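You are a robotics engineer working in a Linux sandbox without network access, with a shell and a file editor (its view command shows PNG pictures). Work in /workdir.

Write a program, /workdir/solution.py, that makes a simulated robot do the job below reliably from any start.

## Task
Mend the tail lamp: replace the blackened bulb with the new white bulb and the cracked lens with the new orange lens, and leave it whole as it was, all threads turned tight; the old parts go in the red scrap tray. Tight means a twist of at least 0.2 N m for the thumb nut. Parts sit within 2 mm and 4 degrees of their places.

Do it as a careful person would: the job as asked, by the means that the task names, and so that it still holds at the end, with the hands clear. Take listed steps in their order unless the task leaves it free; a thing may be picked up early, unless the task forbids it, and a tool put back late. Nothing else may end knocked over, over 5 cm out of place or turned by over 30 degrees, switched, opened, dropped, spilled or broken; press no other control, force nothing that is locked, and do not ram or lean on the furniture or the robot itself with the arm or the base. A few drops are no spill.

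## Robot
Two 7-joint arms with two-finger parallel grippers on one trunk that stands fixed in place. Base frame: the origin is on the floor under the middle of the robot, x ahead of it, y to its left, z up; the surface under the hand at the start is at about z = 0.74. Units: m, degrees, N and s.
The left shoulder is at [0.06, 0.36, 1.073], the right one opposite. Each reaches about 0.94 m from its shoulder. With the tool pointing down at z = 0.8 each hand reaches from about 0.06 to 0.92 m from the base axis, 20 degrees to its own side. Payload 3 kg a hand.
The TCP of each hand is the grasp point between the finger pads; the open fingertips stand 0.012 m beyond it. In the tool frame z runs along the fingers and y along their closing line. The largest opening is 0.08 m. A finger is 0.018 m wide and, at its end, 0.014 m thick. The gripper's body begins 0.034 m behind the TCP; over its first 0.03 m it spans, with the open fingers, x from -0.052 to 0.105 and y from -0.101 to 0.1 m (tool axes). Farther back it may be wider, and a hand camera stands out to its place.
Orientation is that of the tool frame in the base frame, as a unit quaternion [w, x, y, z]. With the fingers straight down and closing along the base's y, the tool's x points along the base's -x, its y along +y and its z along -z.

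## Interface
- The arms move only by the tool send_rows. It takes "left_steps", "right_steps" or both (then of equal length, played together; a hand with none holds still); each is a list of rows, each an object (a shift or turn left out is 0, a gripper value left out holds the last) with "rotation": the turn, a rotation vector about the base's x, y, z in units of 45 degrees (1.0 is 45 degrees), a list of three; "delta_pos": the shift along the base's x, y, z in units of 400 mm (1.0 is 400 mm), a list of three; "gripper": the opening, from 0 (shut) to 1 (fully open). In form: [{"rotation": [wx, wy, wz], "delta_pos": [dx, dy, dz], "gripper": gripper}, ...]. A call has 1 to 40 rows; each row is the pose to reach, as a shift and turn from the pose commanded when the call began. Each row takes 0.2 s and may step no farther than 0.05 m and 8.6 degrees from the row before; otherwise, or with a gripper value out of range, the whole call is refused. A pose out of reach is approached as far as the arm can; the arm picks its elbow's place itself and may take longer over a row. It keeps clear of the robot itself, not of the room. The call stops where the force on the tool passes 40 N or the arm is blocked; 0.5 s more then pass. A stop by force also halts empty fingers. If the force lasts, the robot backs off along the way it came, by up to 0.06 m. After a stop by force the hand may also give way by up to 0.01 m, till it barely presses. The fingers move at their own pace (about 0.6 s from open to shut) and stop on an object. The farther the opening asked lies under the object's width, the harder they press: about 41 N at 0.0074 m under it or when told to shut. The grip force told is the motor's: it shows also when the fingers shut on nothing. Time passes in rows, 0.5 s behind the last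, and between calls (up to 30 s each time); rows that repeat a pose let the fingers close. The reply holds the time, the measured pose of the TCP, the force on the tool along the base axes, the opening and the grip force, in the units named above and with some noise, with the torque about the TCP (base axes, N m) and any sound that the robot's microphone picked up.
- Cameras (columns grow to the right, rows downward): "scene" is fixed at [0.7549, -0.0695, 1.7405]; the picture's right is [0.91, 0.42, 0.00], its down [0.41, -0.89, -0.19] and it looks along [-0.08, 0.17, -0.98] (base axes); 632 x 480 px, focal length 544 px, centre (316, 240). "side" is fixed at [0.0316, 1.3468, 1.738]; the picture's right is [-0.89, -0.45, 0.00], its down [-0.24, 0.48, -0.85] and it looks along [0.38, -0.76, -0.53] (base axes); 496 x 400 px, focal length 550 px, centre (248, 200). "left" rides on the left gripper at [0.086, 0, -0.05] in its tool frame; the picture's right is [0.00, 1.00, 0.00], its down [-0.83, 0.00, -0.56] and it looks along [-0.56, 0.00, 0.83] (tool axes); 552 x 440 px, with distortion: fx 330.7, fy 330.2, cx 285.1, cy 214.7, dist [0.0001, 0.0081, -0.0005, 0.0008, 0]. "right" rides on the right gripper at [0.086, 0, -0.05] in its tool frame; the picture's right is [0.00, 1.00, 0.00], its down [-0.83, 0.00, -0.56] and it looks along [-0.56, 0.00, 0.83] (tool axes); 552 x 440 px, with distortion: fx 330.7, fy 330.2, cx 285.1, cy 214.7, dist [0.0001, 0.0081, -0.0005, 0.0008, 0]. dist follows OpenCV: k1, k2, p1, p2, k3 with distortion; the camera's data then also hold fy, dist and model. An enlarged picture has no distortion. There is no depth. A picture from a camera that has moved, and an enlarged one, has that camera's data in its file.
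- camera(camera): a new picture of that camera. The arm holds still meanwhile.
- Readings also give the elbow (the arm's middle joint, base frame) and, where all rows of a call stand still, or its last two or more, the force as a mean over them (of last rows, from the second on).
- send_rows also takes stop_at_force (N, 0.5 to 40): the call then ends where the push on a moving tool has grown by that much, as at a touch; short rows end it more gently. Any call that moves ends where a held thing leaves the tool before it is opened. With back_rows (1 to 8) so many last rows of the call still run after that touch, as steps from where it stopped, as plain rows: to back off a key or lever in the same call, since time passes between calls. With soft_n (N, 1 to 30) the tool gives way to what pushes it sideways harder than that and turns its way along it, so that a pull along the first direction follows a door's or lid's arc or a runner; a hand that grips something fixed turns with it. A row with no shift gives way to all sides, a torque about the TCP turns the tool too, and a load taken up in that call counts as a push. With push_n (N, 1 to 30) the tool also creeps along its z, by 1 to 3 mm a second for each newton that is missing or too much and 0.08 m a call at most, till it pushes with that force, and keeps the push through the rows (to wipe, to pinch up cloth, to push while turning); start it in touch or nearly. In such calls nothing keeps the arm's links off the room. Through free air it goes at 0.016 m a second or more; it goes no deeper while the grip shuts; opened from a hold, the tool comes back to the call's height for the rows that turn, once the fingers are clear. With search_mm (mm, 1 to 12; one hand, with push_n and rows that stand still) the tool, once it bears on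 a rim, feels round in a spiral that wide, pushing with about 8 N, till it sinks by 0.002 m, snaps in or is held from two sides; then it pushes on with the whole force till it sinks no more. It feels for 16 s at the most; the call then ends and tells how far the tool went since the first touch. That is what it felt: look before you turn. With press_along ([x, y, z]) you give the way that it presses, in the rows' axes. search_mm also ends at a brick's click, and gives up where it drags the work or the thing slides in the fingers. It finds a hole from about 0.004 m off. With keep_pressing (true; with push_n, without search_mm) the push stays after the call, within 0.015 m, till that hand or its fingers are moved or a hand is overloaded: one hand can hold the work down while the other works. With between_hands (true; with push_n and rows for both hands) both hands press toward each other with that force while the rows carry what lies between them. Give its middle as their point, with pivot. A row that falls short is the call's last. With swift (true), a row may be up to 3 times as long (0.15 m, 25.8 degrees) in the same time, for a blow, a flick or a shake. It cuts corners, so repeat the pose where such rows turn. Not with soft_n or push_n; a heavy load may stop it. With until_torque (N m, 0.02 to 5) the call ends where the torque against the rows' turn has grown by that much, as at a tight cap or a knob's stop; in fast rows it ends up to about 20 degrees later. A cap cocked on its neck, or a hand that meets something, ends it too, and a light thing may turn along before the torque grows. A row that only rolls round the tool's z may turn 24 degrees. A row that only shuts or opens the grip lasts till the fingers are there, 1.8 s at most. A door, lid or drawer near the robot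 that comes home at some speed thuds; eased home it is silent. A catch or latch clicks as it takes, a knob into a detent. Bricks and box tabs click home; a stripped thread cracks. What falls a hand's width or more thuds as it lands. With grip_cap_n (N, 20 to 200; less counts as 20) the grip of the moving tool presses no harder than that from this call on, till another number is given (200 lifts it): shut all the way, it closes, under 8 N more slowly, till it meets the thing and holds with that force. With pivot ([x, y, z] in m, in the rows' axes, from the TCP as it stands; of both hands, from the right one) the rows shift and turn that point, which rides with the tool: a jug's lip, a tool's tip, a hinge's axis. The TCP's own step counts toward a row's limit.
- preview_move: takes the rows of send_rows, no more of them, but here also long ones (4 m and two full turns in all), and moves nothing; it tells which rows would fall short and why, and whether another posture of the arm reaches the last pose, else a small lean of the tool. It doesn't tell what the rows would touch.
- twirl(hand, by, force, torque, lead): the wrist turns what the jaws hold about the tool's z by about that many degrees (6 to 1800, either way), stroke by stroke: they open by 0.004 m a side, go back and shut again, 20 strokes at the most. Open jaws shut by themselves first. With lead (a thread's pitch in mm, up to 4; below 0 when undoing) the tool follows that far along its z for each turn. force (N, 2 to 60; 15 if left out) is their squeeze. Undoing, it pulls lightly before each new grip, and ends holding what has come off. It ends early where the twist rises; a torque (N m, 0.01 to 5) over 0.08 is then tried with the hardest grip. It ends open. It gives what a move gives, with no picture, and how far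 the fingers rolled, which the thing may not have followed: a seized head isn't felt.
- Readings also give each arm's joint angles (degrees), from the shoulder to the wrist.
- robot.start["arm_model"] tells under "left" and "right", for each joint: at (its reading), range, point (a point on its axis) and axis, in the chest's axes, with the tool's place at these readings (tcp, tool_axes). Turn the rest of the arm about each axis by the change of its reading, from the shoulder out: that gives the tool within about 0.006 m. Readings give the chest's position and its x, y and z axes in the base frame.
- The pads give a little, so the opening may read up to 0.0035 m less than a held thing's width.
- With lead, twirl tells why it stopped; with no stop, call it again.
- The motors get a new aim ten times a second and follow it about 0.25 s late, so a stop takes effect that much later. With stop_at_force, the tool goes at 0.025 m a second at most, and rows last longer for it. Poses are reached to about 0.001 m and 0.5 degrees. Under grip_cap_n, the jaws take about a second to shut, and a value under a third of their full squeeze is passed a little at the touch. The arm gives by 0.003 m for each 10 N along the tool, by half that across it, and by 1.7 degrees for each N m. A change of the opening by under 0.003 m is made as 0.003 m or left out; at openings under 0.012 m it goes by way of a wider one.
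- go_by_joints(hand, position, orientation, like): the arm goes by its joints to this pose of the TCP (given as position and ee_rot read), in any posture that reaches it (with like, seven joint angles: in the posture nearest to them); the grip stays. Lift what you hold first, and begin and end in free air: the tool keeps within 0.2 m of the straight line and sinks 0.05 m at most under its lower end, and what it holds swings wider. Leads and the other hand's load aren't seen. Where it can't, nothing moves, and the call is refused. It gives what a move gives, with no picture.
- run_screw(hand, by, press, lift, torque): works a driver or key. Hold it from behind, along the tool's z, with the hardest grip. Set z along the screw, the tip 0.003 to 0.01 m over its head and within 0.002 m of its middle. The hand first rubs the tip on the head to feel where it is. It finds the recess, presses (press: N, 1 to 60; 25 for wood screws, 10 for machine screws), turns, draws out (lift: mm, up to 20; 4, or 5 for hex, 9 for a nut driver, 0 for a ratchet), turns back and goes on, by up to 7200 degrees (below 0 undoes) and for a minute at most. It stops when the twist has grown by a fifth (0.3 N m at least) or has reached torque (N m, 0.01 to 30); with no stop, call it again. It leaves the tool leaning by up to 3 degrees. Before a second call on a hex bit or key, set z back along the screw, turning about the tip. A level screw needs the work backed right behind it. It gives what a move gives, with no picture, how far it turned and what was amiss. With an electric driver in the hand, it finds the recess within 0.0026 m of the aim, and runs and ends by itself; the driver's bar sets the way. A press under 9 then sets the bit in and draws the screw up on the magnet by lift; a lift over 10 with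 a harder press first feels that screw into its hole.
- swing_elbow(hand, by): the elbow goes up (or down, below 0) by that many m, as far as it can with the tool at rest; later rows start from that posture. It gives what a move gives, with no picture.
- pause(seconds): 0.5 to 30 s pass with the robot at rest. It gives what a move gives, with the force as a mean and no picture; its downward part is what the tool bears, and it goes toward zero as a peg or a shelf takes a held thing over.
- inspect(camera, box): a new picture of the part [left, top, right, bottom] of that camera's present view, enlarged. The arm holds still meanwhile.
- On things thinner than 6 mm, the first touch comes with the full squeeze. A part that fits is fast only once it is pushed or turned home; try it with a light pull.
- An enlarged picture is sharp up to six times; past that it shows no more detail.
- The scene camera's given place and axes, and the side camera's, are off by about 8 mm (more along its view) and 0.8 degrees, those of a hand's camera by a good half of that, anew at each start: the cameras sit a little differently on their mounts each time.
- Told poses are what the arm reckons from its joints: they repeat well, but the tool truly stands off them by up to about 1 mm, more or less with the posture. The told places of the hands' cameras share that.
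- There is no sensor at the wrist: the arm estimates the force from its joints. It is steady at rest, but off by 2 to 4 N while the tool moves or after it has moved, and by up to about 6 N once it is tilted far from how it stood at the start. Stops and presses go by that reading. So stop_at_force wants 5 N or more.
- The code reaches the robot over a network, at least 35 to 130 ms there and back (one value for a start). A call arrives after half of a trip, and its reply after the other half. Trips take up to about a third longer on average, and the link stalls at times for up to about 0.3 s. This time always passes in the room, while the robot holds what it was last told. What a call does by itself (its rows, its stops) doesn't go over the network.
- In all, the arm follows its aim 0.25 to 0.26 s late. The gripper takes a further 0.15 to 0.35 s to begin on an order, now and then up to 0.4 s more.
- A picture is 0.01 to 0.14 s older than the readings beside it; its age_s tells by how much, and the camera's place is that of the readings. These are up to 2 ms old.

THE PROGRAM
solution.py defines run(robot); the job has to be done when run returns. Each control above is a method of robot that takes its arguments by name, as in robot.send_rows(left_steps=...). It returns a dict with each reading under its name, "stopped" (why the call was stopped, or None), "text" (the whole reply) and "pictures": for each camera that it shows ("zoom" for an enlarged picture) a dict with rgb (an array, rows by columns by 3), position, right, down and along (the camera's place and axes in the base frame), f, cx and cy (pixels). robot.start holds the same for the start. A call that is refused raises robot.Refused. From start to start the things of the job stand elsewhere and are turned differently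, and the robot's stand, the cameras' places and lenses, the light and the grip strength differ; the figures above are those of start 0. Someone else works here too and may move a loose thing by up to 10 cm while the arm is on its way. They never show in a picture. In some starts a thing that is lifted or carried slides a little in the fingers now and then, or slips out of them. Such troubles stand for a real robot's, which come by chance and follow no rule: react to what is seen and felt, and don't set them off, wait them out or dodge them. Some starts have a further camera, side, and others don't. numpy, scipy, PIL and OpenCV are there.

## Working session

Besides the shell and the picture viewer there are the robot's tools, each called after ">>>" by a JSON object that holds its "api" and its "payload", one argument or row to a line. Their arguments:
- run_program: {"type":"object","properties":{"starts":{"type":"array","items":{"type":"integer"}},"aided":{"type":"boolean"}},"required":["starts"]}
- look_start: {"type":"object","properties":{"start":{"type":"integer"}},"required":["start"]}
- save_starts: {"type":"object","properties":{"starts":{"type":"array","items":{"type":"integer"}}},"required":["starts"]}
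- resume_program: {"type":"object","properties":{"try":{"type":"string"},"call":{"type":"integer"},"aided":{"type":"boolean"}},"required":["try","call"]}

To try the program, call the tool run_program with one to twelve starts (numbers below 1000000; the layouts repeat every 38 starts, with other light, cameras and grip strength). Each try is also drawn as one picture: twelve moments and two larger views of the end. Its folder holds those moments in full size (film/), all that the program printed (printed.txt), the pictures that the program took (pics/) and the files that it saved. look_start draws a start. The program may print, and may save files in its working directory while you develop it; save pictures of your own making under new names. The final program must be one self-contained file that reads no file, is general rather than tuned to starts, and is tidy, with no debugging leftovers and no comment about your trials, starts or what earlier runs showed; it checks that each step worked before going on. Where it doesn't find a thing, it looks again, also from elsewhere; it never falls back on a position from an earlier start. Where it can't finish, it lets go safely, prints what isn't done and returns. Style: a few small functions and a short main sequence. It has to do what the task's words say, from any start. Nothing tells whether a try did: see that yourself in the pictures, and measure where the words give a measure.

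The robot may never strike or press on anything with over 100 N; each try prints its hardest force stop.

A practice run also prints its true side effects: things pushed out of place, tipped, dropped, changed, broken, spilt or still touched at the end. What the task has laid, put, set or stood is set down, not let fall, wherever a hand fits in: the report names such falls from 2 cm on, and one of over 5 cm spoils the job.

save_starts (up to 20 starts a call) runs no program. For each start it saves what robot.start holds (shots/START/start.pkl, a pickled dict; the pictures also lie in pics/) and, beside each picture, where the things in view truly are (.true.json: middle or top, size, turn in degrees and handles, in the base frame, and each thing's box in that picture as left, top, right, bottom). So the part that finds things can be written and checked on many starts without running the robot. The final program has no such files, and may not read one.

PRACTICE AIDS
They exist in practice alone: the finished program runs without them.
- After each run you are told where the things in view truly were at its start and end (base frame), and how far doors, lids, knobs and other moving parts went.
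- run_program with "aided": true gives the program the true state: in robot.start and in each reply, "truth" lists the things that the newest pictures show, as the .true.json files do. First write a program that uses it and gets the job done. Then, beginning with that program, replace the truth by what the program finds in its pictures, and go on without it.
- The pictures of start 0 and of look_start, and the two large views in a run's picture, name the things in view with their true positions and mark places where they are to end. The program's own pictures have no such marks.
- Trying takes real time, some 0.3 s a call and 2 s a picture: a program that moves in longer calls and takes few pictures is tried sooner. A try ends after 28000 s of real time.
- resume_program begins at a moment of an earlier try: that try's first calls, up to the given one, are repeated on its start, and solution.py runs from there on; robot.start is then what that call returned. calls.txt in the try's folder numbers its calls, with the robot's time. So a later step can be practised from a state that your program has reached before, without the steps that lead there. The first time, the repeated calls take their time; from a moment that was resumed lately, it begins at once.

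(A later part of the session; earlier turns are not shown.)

```bash
cd /workdir && ls -la . dev tmp runs | head -120 && cat dev/p1.py
```

```text
.:
total 40
drwxr-xr-x  8 agent agent 4096 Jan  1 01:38 .
drwxr-xr-x 22 root  root  4096 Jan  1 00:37 ..
drwxr-xr-x  2 agent agent 4096 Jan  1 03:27 dev
drwxr-xr-x  2 agent agent 4096 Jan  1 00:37 pics
drwxr-xr-x 30 agent agent 4096 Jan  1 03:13 runs
drwxr-xr-x 40 agent agent 4096 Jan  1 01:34 shots
-rw-r--r--  1 agent agent 5315 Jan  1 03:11 solution.py
drwxr-xr-x  3 agent agent 4096 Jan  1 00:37 start0
drwxr-xr-x  2 agent agent 4096 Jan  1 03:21 tmp

dev:
total 108
drwxr-xr-x 2 agent agent  4096 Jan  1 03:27 .
drwxr-xr-x 8 agent agent  4096 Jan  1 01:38 ..
-rw-r--r-- 1 agent agent   906 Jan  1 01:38 e1.py
-rw-r--r-- 1 agent agent   872 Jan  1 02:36 e10.py
-rw-r--r-- 1 agent agent  1527 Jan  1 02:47 e11.py
-rw-r--r-- 1 agent agent  1332 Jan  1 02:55 e12.py
-rw-r--r-- 1 agent agent  2914 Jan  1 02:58 e13.py
-rw-r--r-- 1 agent agent  1560 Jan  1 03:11 e14.py
-rw-r--r-- 1 agent agent   672 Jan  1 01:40 e2.py
-rw-r--r-- 1 agent agent   699 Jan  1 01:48 e3.py
-rw-r--r-- 1 agent agent  2317 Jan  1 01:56 e4.py
-rw-r--r-- 1 agent agent   660 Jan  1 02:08 e5.py
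-rw-r--r-- 1 agent agent   706 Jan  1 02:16 e6.py
-rw-r--r-- 1 agent agent  1234 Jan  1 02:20 e7.py
-rw-r--r-- 1 agent agent   718 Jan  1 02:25 e8.py
-rw-r--r-- 1 agent agent  1191 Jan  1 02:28 e9.py
-rw-r--r-- 1 agent agent  2713 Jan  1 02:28 lib0.py
-rw-r--r-- 1 agent agent  3521 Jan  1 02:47 lib1.py
-rw-r--r-- 1 agent agent  3755 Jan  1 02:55 lib2.py
-rw-r--r-- 1 agent agent  6498 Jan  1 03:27 p1.py
-rw-r--r-- 1 agent agent  5694 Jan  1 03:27 p2.py
-rw-r--r-- 1 agent agent 12075 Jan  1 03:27 p3.py
-rw-r--r-- 1 agent agent  3652 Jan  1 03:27 p4.py

runs:
total 120
drwxr-xr-x 30 agent agent 4096 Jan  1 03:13 .
drwxr-xr-x  8 agent agent 4096 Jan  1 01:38 ..
drwxr-xr-x  4 agent agent 4096 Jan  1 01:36 003_start5
drwxr-xr-x  4 agent agent 4096 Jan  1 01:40 004_start35
drwxr-xr-x  4 agent agent 4096 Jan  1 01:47 005_start35
drwxr-xr-x  4 agent agent 4096 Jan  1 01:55 006_start35
drwxr-xr-x  4 agent agent 4096 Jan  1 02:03 007_start35
drwxr-xr-x  4 agent agent 4096 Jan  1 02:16 008_start35
drwxr-xr-x  4 agent agent 4096 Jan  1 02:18 009_start35
drwxr-xr-x  4 agent agent 4096 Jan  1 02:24 010_start35
drwxr-xr-x  3 agent agent 4096 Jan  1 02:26 011_start35
drwxr-xr-x  4 agent agent 4096 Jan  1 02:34 012_start28
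drwxr-xr-x  4 agent agent 4096 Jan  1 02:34 012_start35
drwxr-xr-x  4 agent agent 4096 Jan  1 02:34 012_start4
drwxr-xr-x  4 agent agent 4096 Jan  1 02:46 013_start35
drwxr-xr-x  4 agent agent 4096 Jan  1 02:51 014_start35
drwxr-xr-x  4 agent agent 4096 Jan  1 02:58 015_start35
drwxr-xr-x  4 agent agent 4096 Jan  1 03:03 016_start35
drwxr-xr-x  4 agent agent 4096 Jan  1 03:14 017_start13
drwxr-xr-x  4 agent agent 4096 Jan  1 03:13 017_start15
drwxr-xr-x  4 agent agent 4096 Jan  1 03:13 017_start17
drwxr-xr-x  4 agent agent 4096 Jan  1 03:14 017_start18
drwxr-xr-x  4 agent agent 4096 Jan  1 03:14 017_start2
drwxr-xr-x  4 agent agent 4096 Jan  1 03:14 017_start20
drwxr-xr-x  4 agent agent 4096 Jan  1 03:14 017_start23
drwxr-xr-x  4 agent agent 4096 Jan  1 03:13 017_start27
drwxr-xr-x  4 agent agent 4096 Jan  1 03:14 017_start3
drwxr-xr-x  4 agent agent 4096 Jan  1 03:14 017_start31
drwxr-xr-x  4 agent agent 4096 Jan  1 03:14 017_start36
drwxr-xr-x  4 agent agent 4096 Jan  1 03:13 017_start8

tmp:
total 12996
drwxr-xr-x 2 agent agent    4096 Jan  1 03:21 .
drwxr-xr-x 8 agent agent    4096 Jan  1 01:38 ..
-rw-r--r-- 1 agent agent    3404 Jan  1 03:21 ba.py
-rw-r--r-- 1 agent agent     715 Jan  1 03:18 ds.py
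-rw-r--r-- 1 agent agent    1788 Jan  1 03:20 geo.py
-rw-r--r-- 1 agent agent 2611489 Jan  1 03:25 m.png
-rw-r--r-- 1 agent agent 3348150 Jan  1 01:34 m0.png
-rw-r--r-- 1 agent agent 3264990 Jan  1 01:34 m12.png
-rw-r--r-- 1 agent agent 3410745 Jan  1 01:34 m24.png
-rw-r--r-- 1 agent agent  624813 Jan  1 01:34 m36.png
-rw-r--r-- 1 agent agent     589 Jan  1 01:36 mont.py
-rw-r--r-- 1 agent agent    1034 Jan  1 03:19 off.py
-rw-r--r-- 1 agent agent    1728 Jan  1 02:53 top.py
-rw-r--r-- 1 agent agent     374 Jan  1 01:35 tr.py
"""Mends the tail lamp: new bulb and new lens in, the old ones into the scrap tray."""
from dataclasses import dataclass, field

import cv2
import numpy as np
from scipy import ndimage
from scipy.spatial.transform import Rotation

UP = np.array([0.0, 0.0, 1.0])
TABLE = 0.74
TABLE_RGB = np.array([96.0, 114.0, 130.0])


class Trouble(Exception):
    """A step didn't go as it should."""


# ---------------------------------------------------------------- geometry

def unit(degrees):
    return np.array([np.cos(np.radians(degrees)), np.sin(np.radians(degrees)), 0.0])


def heading(vector):
    return np.degrees(np.arctan2(vector[1], vector[0]))


def wrap(degrees):
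    return (degrees + 180) % 360 - 180


def at(point, z):
    return np.array([point[0], point[1], z])


def apart(a, b):
    return np.hypot(a[0] - b[0], a[1] - b[1])


def turn(yaw, tilt=(0, 0, 0)):
    """A turn about the vertical, then a tilt (a level rotation vector), both in degrees."""
    return Rotation.from_rotvec(tilt, degrees=True) * Rotation.from_euler("z", yaw, degrees=True)


def attitude(yaw, lean=0.0):
    """The tool pointing down and leaning toward the heading yaw; its camera is on the opposite side."""
    return Rotation.from_euler("yz", [180 - lean, yaw], degrees=True)


def placed(points, pose):
    """Points of a thing at its pose: x, y, z of its foot, yaw, tilt about x and about y."""
    return turn(pose[3], [*pose[4:], 0]).apply(points) + pose[:3]


def pose_at(point, yaw=0.0):
    return np.array([*point[:3], yaw, 0.0, 0.0])


def ring(radius, z, x=0.0, count=32):
    angles = np.linspace(0, 2 * np.pi, count, endpoint=False)
    return np.c_[x + radius * np.cos(angles), radius * np.sin(angles), np.full(count, z)]


def disc(radius, z, x=0.0):
    return np.vstack([ring(radius, z, x, 12), ring(radius * 0.6, z, x, 8)])


def lathe(profile, x=0.0):
    return np.vstack([ring(radius, z, x) for radius, z in profile])


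def slab(length, width, corner, *heights):
    arc = ring(corner, 0.0, count=24)[:7] + [length / 2 - corner, width / 2 - corner, 0]
    rim = np.vstack([arc * [x, y, 1] for x in (1, -1) for y in (1, -1)])
    return np.vstack([rim + z * UP for z in heights])


def grid(xs, ys, zs):
    return np.stack(np.meshgrid(xs, ys, zs, indexing="ij"), -1).reshape(-1, 3)


def frame(length, width, z):
    xs, ys = np.linspace(-length / 2, length / 2, 9), np.linspace(-width / 2, width / 2, 5)
    return np.vstack([grid(xs, ys[[0, -1]], [z]), grid(xs[[0, -1]], ys[1:-1], [z])])


# ---------------------------------------------------------------- seeing

def finger_solids(opening):
    """Both fingers as convex pieces in the tool frame."""
    sections = [(0.0125, -0.001, 0.0150), (-0.011, -0.001, 0.0165), (-0.012, 0.004, 0.0185), (-0.045, 0.012, 0.034)]
    cuts = [grid([-0.0105, 0.0105], [opening / 2 + inner, opening / 2 + outer], [z]) for z, inner, outer in sections]
    return [np.vstack(cuts[k:k + 2]) * [1, side, 1] for side in (1, -1) for k in (0, 2)]


def colour_masks(rgb):
    hue, saturation, value = cv2.split(cv2.cvtColor(rgb / 255, cv2.COLOR_RGB2HSV))
    hue = wrap(hue)
    blueness = (rgb[..., 2] - rgb[..., 0]) / (rgb[..., 2] + rgb[..., 0] + 8)
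    table = (blueness > 0.07) & (blueness < 0.27) & (abs(hue + 152) < 25) & (value > 0.16)
    warm = (hue > 17) & (hue < 65) & (saturation > 0.33)
    red = (abs(hue) < 15) & (saturation > 0.35)
    return {"table": table, "thing": ~table, "warm": warm, "cool": ~warm, "red": red, "not red": ~red,
            "orange": warm & (hue < 36) & (saturation > 0.6), "brass": warm & (hue > 37),
            "pale": (saturation < 0.17) & (value > 0.36) & ~table, "dark": (value < 0.3) & (saturation < 0.35) & ~table}


class View:
    """One picture of a hand's camera, undistorted and balanced on the table's colour."""

    def __init__(self, hand, picture, see_load=False):
        self.hand, self.tool, self.tcp = hand, hand.rot, hand.pos
        self.axes = np.array([picture["right"], picture["down"], picture["along"]], float)
        self.place = np.array(picture["position"], float)
        self.focal = np.array([picture["f"], picture.get("fy", picture["f"])])
        self.centre = np.array([picture["cx"], picture["cy"]])
        matrix = np.vstack([np.c_[np.diag(self.focal), self.centre], UP])
        maps = cv2.initUndistortRectifyMap(matrix, np.array(picture.get("dist", [0.0] * 5)), None, matrix,
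                                           picture["rgb"].shape[1::-1], cv2.CV_32FC1)
        rgb = cv2.remap(np.float32(picture["rgb"]), *maps, cv2.INTER_LINEAR, borderMode=cv2.BORDER_REPLICATE)
        if hand.gain is None:
            hand.gain = table_gain(rgb)
        rgb = cv2.GaussianBlur(np.float32(rgb * hand.gain), (0, 0), 0.8)
        self.shades = rgb @ np.float32([[0.2, 1, 0], [0.2, -1, 1], [0.2, 0, -1]])
        clear = np.ones(rgb.shape[:2], np.uint8)
        for solid in finger_solids(hand.opening) + ([] if see_load else hand.load_solids()):
            corners = self.pixels(self.tool.apply(solid) + self.tcp)
            cv2.fillConvexPoly(clear, cv2.convexHull(np.int32(corners)), 0)
        margin = 5 if hand.mount.any() else 35
        self.clear = np.pad(cv2.erode(clear, np.ones((margin, margin), np.uint8))[4:-4, 4:-4], 4) > 0
        self.colours = {name: mask & self.clear for name, mask in colour_masks(rgb).items()}

    def pixels(self, points, mount=None):
        mount = self.hand.mount if mount is None else mount
        axes = Rotation.from_rotvec(mount[3:], degrees=True).as_matrix()
        local = ((points - self.place) @ self.axes.T - mount[:3]) @ axes
        return local[..., :2] / np.maximum(local[..., 2:], 0.005) * self.focal + self.centre

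    def index(self, pixels):
        last = np.array(self.clear.shape[::-1]) - 1
        columns, rows = np.moveaxis(np.clip(np.rint(pixels), 0, last).astype(int), -1, 0)
        return rows, columns


def table_gain(rgb):
    middle = rgb[100:300, 100:450].reshape(-1, 3)
    blueness = (middle[:, 2] + 4) / (middle[:, 0] + 4)
    return TABLE_RGB / np.median(middle[blueness >= np.percentile(blueness, 50)], 0)


def share(views, colour, points):
    """How much of each set of points (last two axes) shows this colour; hidden points count little."""
    hits = seen = 0
    for view in views:
        index = view.index(view.pixels(points))
        hits, seen = hits + view.colours[colour][index].sum(-1), seen + view.clear[index].sum(-1)
    return hits / np.maximum(seen, 0.6 * points.shape[-2])
```

```bash
cd /workdir && cat dev/p2.py dev/p3.py dev/p4.py
```

```text
@dataclass(eq=False)
class Shape:
    """How a thing looks: colour marks to find it by, and convex solids with their layers to fit it by."""
    marks: list
    solids: list
    yaws: tuple = (0.0,)
    least: float = 0.45
    rest: float = 0.0

    @property
    def points(self):
        return np.vstack([points for points, _ in self.solids])


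def find(views, shape, near=None, radius=0.15, floor=TABLE):
    """The pose at which the shape's marks best match the pictures, or None."""
    low, high = ([0.3, -0.5], [1.05, 0.75]) if near is None else (near[:2] - radius, near[:2] + radius)
    spots = grid(*(np.arange(a, b, 0.003) for a, b in zip(low, high)), [floor + shape.rest])
    colour, points = shape.marks[0]
    spots = spots[share(views, colour, spots[:, None] + points[::7]) > 0]
    first = share(views, colour, spots[:, None] + points)
    best, pose = shape.least, None
    for yaw in shape.yaws:
        left, score = spots, first
        for colour, points in shape.marks[1:]:
            left, score = left[score > 0.95 * best], score[score > 0.95 * best]
            score = score * share(views, colour, left[:, None] + turn(yaw).apply(points))
        if len(left) and score.max() > best:
            best, top = score.max(), left[score.argmax()]
            pose = pose_at(left[(score > 0.95 * best) & (np.linalg.norm(left - top, axis=1) < 0.03)].mean(0), yaw)
    return pose


def outline(view, solids, pose, mount):
    """Points on the visible outlines of the solids, and the outlines' normals in the picture."""
    hulls = []
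    for points, layer in solids:
        pixels = view.pixels(placed(points, pose), mount)
        order = cv2.convexHull(np.float32(pixels), returnPoints=False)[:, 0]
        hulls.append((points[order], pixels[order], layer))
    found, normals = [], []
    for points, pixels, layer in hulls:
        sides = np.roll(pixels, -1, 0) - pixels
        lengths = np.linalg.norm(sides, axis=1) + 1e-9
        ends = np.r_[0, np.cumsum(lengths)]
        stations = np.interp(np.arange(0, ends[-1] - 0.01, max(4, ends[-1] / 400)), ends, np.arange(len(ends)))
        k, part = stations.astype(int), stations[:, None] % 1
        samples = points[k] + part * (np.roll(points, -1, 0) - points)[k]
        spots = view.pixels(placed(samples, pose), mount)
        keep = view.clear[view.index(spots)]
        for other_points, other, other_layer in hulls:
            if other_points is not points and other_layer >= layer:
                keep &= ~covered(other, spots)
        found.append(samples[keep])
        normals.append((sides[:, ::-1] * [1, -1] / lengths[:, None])[k][keep])
    return np.vstack(found), np.vstack(normals)


def covered(hull, spots, margin=2.0):
    sides = np.roll(hull, -1, 0) - hull
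    outward = sides[:, ::-1] * [1, -1] / (np.linalg.norm(sides, axis=1, keepdims=True) + 1e-9)
    return (spots @ outward.T - (hull * outward).sum(1) < margin).all(1)


def edges(view, spots, normals, reach):
    """The clearest colour edge within reach pixels along each normal, and how clear it is."""
    steps = np.arange(-reach - 1, reach + 1.1, 0.5)
    lines = np.float32(spots[:, None] + normals[:, None] * steps[:, None])
    shades = cv2.remap(view.shades, lines[..., 0], lines[..., 1], cv2.INTER_LINEAR, borderMode=cv2.BORDER_REPLICATE)
    slope = np.linalg.norm(shades[:, 2:] - shades[:, :-2], axis=2) * view.clear[view.index(lines[:, 1:-1])]
    before, middle, after, steps = slope[:, :-2], slope[:, 1:-1], slope[:, 2:], steps[2:-2]
    peaks = middle * (middle >= before) * (middle > after) * (before * after > 0)
    pick = np.arange(len(spots)), (peaks * np.exp(-(steps / reach) ** 2)).argmax(1)
    offset = steps[pick[1]] + 0.25 * (after - before)[pick] / np.maximum((2 * middle - before - after)[pick], 1e-3)
    return spots + normals * np.clip(offset, -reach, reach)[:, None], np.clip((peaks[pick] - 1.5) / 5, 0, 1)


def fit(views, solids, pose, slack, mount_slack=(0,) * 6, reaches=(12, 8, 5, 3, 2, 2)):
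    """Moves the pose, and the camera's mount if allowed, till the outlines lie on edges.

    Returns the pose, the mount and the share of the outline that found an edge."""
    start = np.r_[pose, views[0].hand.mount]
    slack = np.r_[slack, mount_slack]
    basis = np.diag(slack)[slack > 0]
    moved, matched = np.zeros(len(basis)), 0.0
    for reach in reaches:
        now, pairs = start + moved @ basis, []
        for view in views:
            points, normals = outline(view, solids, now[:6], now[6:])
            if len(points):
                pairs.append((view, points, normals,
                              *edges(view, view.pixels(placed(points, now[:6]), now[6:]), normals, reach)))
        if sum(len(pair[1]) for pair in pairs) < 12:
            break
        clarity = np.concatenate([pair[4] for pair in pairs])

        def misses(change):
            state = start + change @ basis
            return np.concatenate([((view.pixels(placed(points, state[:6]), state[6:]) - found) * normals).sum(1)
                                   for view, points, normals, found, _ in pairs])

        miss = misses(moved)
        slopes = np.array([misses(moved + 0.01 * step) - miss for step in np.eye(len(basis))]).T / 0.01
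        step = np.zeros(len(basis))
        for _ in range(6):
            weights = 0.2 * clarity / (1 + ((miss + slopes @ step) / (0.35 * reach)) ** 2)
            step = -np.linalg.solve(slopes.T * weights @ slopes + np.eye(len(basis)), slopes.T * weights @ miss + moved)
        moved = moved + step
        matched = np.mean((abs(miss + slopes @ step) < 1.2) & (clarity > 0.3))
    result = start + moved @ basis
    return result[:6], result[6:], matched


# ---------------------------------------------------------------- the things

STUD, SOCKET = 0.106, -0.062
FACE, BEZEL_TOP, LENS_TOP = 0.028, 0.038, 0.062
LAMP_FOOT = slab(0.256, 0.072, 0.012, 0.0)
LENS_DOME = [(0.0219, 0.024), (0.0206, 0.032), (0.017, 0.037), (0.010, 0.040)]
LENS_SOLIDS = [(lathe([(0.026, 0.0), (0.026, 0.005)]), 0), (lathe([(0.022, 0.005)] + LENS_DOME), 0)]
GLOBE = lathe([(0.013 * np.cos(a), 0.013 * np.sin(a)) for a in np.linspace(-1.4, 1.4, 15)])
BULB_SOLIDS = [(np.vstack([GLOBE, ring(0.007, -0.015)]), 0), (lathe([(0.007, -0.031), (0.007, -0.015)]), 0)]
ON_ITS_SIDE = Rotation.from_euler("y", -80, degrees=True)


def lens_shape(colour):
    return Shape([(colour, disc(0.015, 0.022)), ("cool", ring(0.04, 0.02)), ("table", ring(0.04, 0.008))], LENS_SOLIDS)


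def standing_bulb(colour):
    return Shape([(colour, disc(0.009, 0.0)), ("table", ring(0.02, 0.0))], BULB_SOLIDS, rest=0.031)


def lying_bulb(colour):
    base = ON_ITS_SIDE.apply(grid([0.0], [-0.004, 0.0, 0.004], [-0.028, -0.024, -0.02]))
    marks = [(colour, disc(0.009, 0.0)), ("table", ring(0.02, 0.0)), ("warm", base)]
    return Shape(marks, [(ON_ITS_SIDE.apply(points), 0) for points, _ in BULB_SOLIDS], tuple(range(0, 360, 10)),
                 least=0.25, rest=0.013)


NUT = Shape([("brass", disc(0.0095, 0.011)), ("table", ring(0.021, 0.008))],
            [(lathe([(0.0126, 0.0055), (0.0126, 0.0145), (0.012, 0.0153)]), 0)], least=0.55)
BEZEL = Shape([("table", disc(0.012, 0.01)), ("thing", ring(0.026, 0.01)),
               ("thing", grid([-0.114, -0.094, -0.031, 0.031, 0.094, 0.114], [-0.018, 0.018], [0.01])),
               ("table", np.vstack([disc(0.012, 0.01, SOCKET), disc(0.012, 0.01, -SOCKET)]))],
              [(slab(0.24, 0.057, 0.012, 0.0102), 0)] + [(ring(0.023, 0.0102, x), 1) for x in (SOCKET, 0, -SOCKET)],
              tuple(range(0, 180, 3)), least=0.3)
TRAY = Shape([("red", disc(0.04, 0.015)), ("red", frame(0.145, 0.105, 0.026)), ("not red", frame(0.185, 0.145, 0.02))],
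             [(np.vstack([slab(0.16, 0.12, 0.008, 0.03), slab(0.156, 0.116, 0.008, 0.002)]), 0)],
             tuple(range(0, 180, 6)), least=0.4)
LAMP_MARKS = [("red", disc(0.014, 0.052)), ("not red", ring(0.04, 0.04)), ("pale", disc(0.014, 0.052, -SOCKET)),
              ("thing", frame(0.23, 0.05, FACE)), ("table", frame(0.3, 0.12, 0.015))]


@dataclass(eq=False)
class Part:
    """A loose thing: its shapes, how it is gripped, and its seat in the lamp."""
    name: str
    shapes: list
    width: float = 0.0
    grip: float = 0.0
    seat: tuple = (0.0, 0.0, 0.0)
    colour: str = "thing"
    place: str = "table"
    pose: np.ndarray = None
    shape: Shape = field(init=False)

    def __post_init__(self):
        self.shape = self.shapes[0]

    def outline(self):
        return placed(self.shape.points, self.pose)


def measure(views, part, near=None, radius=0.15):
    """Looks for the part on the table, and notes its pose if it is there."""
    best = 0.5, None, None
    for shape in part.shapes:
        pose = find(views, shape, near, radius)
        if pose is not None:
            slack = [0.004, 0.004, 0.0005, 5.0 * (len(shape.yaws) > 1), 0, 0]
            pose, _, matched = fit(views, shape.solids, pose, slack)
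            best = max(best, (matched, pose, shape), key=lambda entry: entry[0])
    if best[1] is not None:
        part.pose, part.shape, part.place = best[1], best[2], "table"
    return best[1] is not None


# ---------------------------------------------------------------- moving

class Hand:
    """One arm: its readings, its camera, what it holds, and its moves."""

    def __init__(self, robot, name, readings):
        self.robot, self.name, self.readings = robot, name, readings
        self.side = 1 if name == "left" else -1
        self.shoulder = np.add(readings["chest position"], readings["arm_model"][name]["point"][0])
        self.gain, self.mount = None, np.zeros(6)
        self.load, self.hang, self.load_turn = None, None, None

    @property
    def pos(self):
        return np.array(self.readings[f"{self.name}_position"])

    @property
    def rot(self):
        return Rotation.from_quat(np.roll(self.readings[f"{self.name}_ee_rot"], -1))

    @property
    def opening(self):
        return self.readings[f"{self.name}_gripper_width"]

    @property
    def push(self):
        return self.readings[f"{self.name}_force"][2]

    @property
    def stance(self):
        yaw, pitch, _ = (self.rot * attitude(0).inv()).as_euler("ZYX", degrees=True)
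        return self.unwound(self.pos, yaw), -pitch

    def bearing(self, points):
        return heading((points - self.shoulder).T)

    def unwound(self, points, yaw):
        """The yaw as seen from the middle of the wrist's range."""
        middle = self.bearing(points) - 45 * self.side
        return middle + wrap(yaw - middle)

    def reaches(self, points, yaw, lean=0.0, stretch=0.69):
        """Whether the wrist can turn so far and stays within this stretch from the shoulder."""
        along = attitude(yaw, lean).apply(UP)
        flange = points - 0.207 * along - self.shoulder
        deep = flange @ along
        wide = np.sqrt((flange ** 2).sum(-1) - deep ** 2) - 0.088
        return (np.hypot(deep, wide) < stretch) & (abs(wrap(yaw - self.bearing(points) + 45 * self.side)) < 148)

    def within_reach(self, point, radius=0.76):
        centre = at(self.shoulder, point[2])
        return centre + (point - centre) * min(1.0, radius / apart(point, centre))

    def load_solids(self):
        if self.load is None:
            return []
        return [self.load_turn.apply(points) * 1.12 + self.hang for points, _ in self.load.shape.solids]

    def look(self):
        return View(self, self.robot.camera(camera=self.name)["pictures"][self.name])

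    def send(self, rows, **options):
        """Plays rows of (shift, turn, opening); a stop that wasn't asked for, or a lost load, is trouble."""
        steps = [{"delta_pos": (np.array(shift) / 0.4).tolist(), "rotation": (np.array(spin) / 45).tolist(),
                  **({} if opening is None else {"gripper": float(np.clip(opening / 0.08, 0, 1))})}
                 for shift, spin, opening in rows]
        try:
            reply = self.robot.send_rows(**{f"{self.name}_steps": steps}, **options)
        except self.robot.Refused as refusal:
            raise Trouble(f"a move was refused: {refusal}")
        self.readings.update(reply)
        if self.load and ("left the tool" in (reply["stopped"] or "") or self.opening < self.load.width - 0.008):
            lost, self.load = self.load, None
            lost.place, lost.pose = "lost", pose_at(at(self.pos, TABLE), lost.pose[3])
            raise Trouble(f"the {lost.name} slipped out of the fingers")
        if reply["stopped"] and not {"stop_at_force", "until_torque", "push_n"} & set(options):
            raise Trouble(f"the {self.name} hand was stopped: {reply['stopped']}")
        return reply

    def way(self, point, yaw, lean, step):
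        """A straight way to a pose, as rows of x, y, z, yaw and lean."""
        start, end = np.r_[self.pos, self.stance], np.r_[point, self.unwound(point, yaw), lean]
        count = int(max(np.linalg.norm((end - start)[:3]) / step, np.linalg.norm((end - start)[3:]) / 7.5)) + 1
        return np.linspace(start, end, count + 1)

    def follow(self, way, opening=None, **options):
        """Goes along a way; tells whether it was stopped by a touch."""
        point, rot = self.pos, self.rot
        for first in range(1, len(way), 22):
            poses = [(row[:3], attitude(*row[3:])) for row in way[first:first + 22]]
            rows = [(p - point, (r * rot.inv()).as_rotvec(degrees=True), opening) for p, r in poses]
            if self.send(rows, **options)["stopped"]:
                return True
            point, rot = poses[-1]
        return False

    def go(self, point, yaw, lean=0.0, step=0.04, **options):
        return self.follow(self.way(point, yaw, lean, step), **options)

    def settle(self, point, yaw, lean=0.0):
        for _ in range(3):
            if np.linalg.norm(point - self.pos) > 0.0004 or abs(wrap(yaw - self.stance[0])) > 0.3:
                self.go(point, yaw, lean)

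    def shift(self, by, step=0.03, **options):
        count = int(np.linalg.norm(by) / step) + 1
        return self.send([(by * k / count, np.zeros(3), None) for k in range(1, count + 1)], **options)

    def touch_down(self, depth):
        """Goes down slowly; tells whether it met something."""
        return bool(self.shift(-depth * UP, 0.002, stop_at_force=5)["stopped"])

    def grip(self, opening, **options):
        return self.send([(np.zeros(3), np.zeros(3), opening)], **options)

    def clasp(self, name, width, squeeze):
        self.grip(0.0, grip_cap_n=squeeze)
        if abs(self.opening - width) > 0.003:
            raise Trouble(f"the fingers didn't close on the {name}")

    def take(self, part, squeeze=25):
        self.clasp(part.name, part.width, squeeze)
        self.load, part.place = part, "hand"
        self.hang = self.rot.inv().apply(part.pose[:3] - self.pos) * [1, 0, 1]
        self.load_turn = self.rot.inv() * turn(part.pose[3])

    def let_go(self, by=0.014):
        self.load = None
        self.grip(min(0.08, self.opening + by))

    def back_off(self, by=0.045):
        self.shift(by * (0.6 * UP - 0.4 * self.rot.apply(UP)))


def hand_points(opening):
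    """Points on the fingers, the gripper's body, its camera and the wrist, in the tool frame."""
    across = np.linspace(-0.101, 0.101, 15)
    return np.vstack([grid([-0.009, 0.009], np.outer([1, -1], [opening / 2, opening / 2 + 0.014]).ravel(), [0.012]),
                      grid([-0.034, -0.017, 0, 0.017, 0.034], across, [-0.034]), grid([-0.052, 0.052], across, [-0.064]),
                      grid([0.068, 0.086, 0.105], [-0.02, 0, 0.02], [-0.034]), ring(0.06, -0.12), ring(0.075, -0.2)])


# ---------------------------------------------------------------- the table

class Room:
    """Where the table is bare, and how high things stand on it."""
    CELL, CORNER, SIZE = 0.005, np.array([0.15, -0.65]), (210, 300)

    def __init__(self):
        xs, ys = (corner + self.CELL * np.arange(size) for corner, size in zip(self.CORNER, self.SIZE))
        self.cells = grid(xs, ys, [TABLE]).reshape(*self.SIZE, 3)
        self.bare, self.tall = np.zeros(self.SIZE, bool), np.zeros(self.SIZE)

    def index(self, points):
        cells = np.rint((points[..., :2] - self.CORNER) / self.CELL).astype(int)
        return tuple(np.moveaxis(np.clip(cells, 0, np.array(self.SIZE) - 1), -1, 0))

    def note(self, view):
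        seen = view.colours["table"][view.index(view.pixels(self.cells))]
        self.bare |= ndimage.binary_closing(ndimage.binary_opening(seen))

    def chart(self, views):
        """Starts afresh. A wide covered area behind the table's near edge is the leaflet, which slopes back."""
        self.bare[:] = False
        for view in views:
            self.note(view)
        patches, _ = ndimage.label(self.bare)
        self.bare = patches == np.bincount(patches[self.bare]).argmax()
        edge = np.percentile(self.cells[self.bare][:, 0], 1)
        covered_area = ~self.bare & (self.cells[..., 0] > edge + 0.2)
        wide = ndimage.distance_transform_edt(covered_area) * self.CELL > 0.085
        leaflet = covered_area & (ndimage.distance_transform_edt(~wide) * self.CELL < 0.125)
        self.tall = np.minimum(2.1 * self.CELL * np.cumsum(leaflet, 0), 0.27) * leaflet

    def under(self, points, margin=0.0):
        """The cells under the convex outline of these points."""
        mask = np.zeros(self.SIZE, np.uint8)
        cv2.fillConvexPoly(mask, cv2.convexHull(np.int32(np.c_[self.index(points)[::-1]])), 1)
        return ndimage.distance_transform_edt(mask == 0) * self.CELL <= margin

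    def clearance(self, heights, points):
        """How far each set of points (last two axes) stays over what stands under it."""
        return (points[..., 2] - TABLE - heights[self.index(points)]).min(-1)


# ---------------------------------------------------------------- the job

SURVEY = [((0.58, 0.45), 20), ((0.7, 0.36), 8), ((0.68, -0.04), 8), ((0.52, 0.08), 20)]
STROKE = 80


class Job:
    def __init__(self, robot):
        readings = dict(robot.start)
        self.left, self.right = Hand(robot, "left", readings), Hand(robot, "right", readings)
        self.room, self.lamp, self.lamp_home, self.survey_views = Room(), None, None, []
        self.tray = Part("scrap tray", [TRAY])
        self.nuts = [Part("thumb nut", [NUT], 0.0242, 0.0145, (x, 0, BEZEL_TOP), "brass", "lamp") for x in (-STUD, STUD)]
        self.bezel = Part("bezel", [BEZEL], 0.0565, 0.0138, (0, 0, FACE), place="lamp")
        self.old_lens, self.new_lens = (
            Part(name, [lens_shape(colour)], 0.0438, 0.025, (SOCKET, 0, 0.022), "warm", place)
            for name, colour, place in (("cracked lens", "warm", "lamp"), ("new lens", "orange", "table")))
        self.old_bulb, self.new_bulb = (
            Part(name, [standing_bulb(colour), lying_bulb(colour)], 0.024, 0.006, (SOCKET, 0, 0.037), colour, place)
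            for name, colour, place in (("blackened bulb", "dark", "lamp"), ("new bulb", "pale", "table")))
        self.parts = [*self.nuts, self.bezel, self.old_lens, self.new_lens, self.old_bulb, self.new_bulb]
        self.loosened = set()

    # ------------------------------------------------------------ getting about

    def heights(self, *ignored):
        """The height of everything on the table but the ignored parts, grown by a margin."""
        heights = np.where(self.room.bare, 0.0, 0.045)
        for part in ignored:
            if part.pose is not None and part.place == "table":
                heights[self.room.under(part.outline(), 0.012)] = 0.0
        for part in self.parts:
            if part not in ignored and part.pose is not None and part.place == "table":
                heights[self.room.under(part.outline())] = 0.045
        if self.lamp is not None and "lamp" not in ignored:
            heights[self.room.under(placed(LAMP_FOOT, self.lamp))] = LENS_TOP + 0.003
        return ndimage.maximum_filter(np.maximum(heights, self.room.tall), 3)

    def travel(self, hand, point, yaw, lean=0.0, opening=None):
        """Goes to a pose in free air, rising only as far as what lies on the way demands."""
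        other = self.right if hand is self.left else self.left
        if not other.load and other.opening > 0.07 and apart(other.pos, self.rest_point(other)) > 0.05:
            self.retire(other)
        points = np.vstack([hand_points(hand.opening), *hand.load_solids()])
        heights = ndimage.maximum_filter(self.heights(), 5)
        way = hand.way(point, yaw, lean, 0.03)
        lifts = [0.008 - self.room.clearance(heights, attitude(*row[3:]).apply(points) + row[:3]) for row in way]
        high = way + np.outer(ndimage.maximum_filter1d(np.maximum(lifts, 0), 3), [0, 0, 1, 0, 0])
        corners = np.vstack([way[0], high, way[-1]])
        legs = [np.linspace(a, b, int(np.ceil(np.linalg.norm((b - a)[:3]) / 0.045)) + 1 + (a[3:] != b[3:]).any()
                            * (np.linalg.norm((b - a)[:3]) == 0))[1:] for a, b in zip(corners, corners[1:])]
        hand.follow(np.vstack([way[:1], *legs]), opening)

    @staticmethod
    def rest_point(hand):
        return np.array([0.4, 0.42 * hand.side, 1.04])

    def retire(self, hand):
        if apart(hand.pos, self.rest_point(hand)) > 0.05:
            yaw, _ = hand.stance
            hand.go(at(hand.within_reach(hand.pos, 0.72), max(hand.pos[2], 0.96)), yaw, opening=0.08)
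            hand.go(self.rest_point(hand), 0.0, opening=0.08)
```

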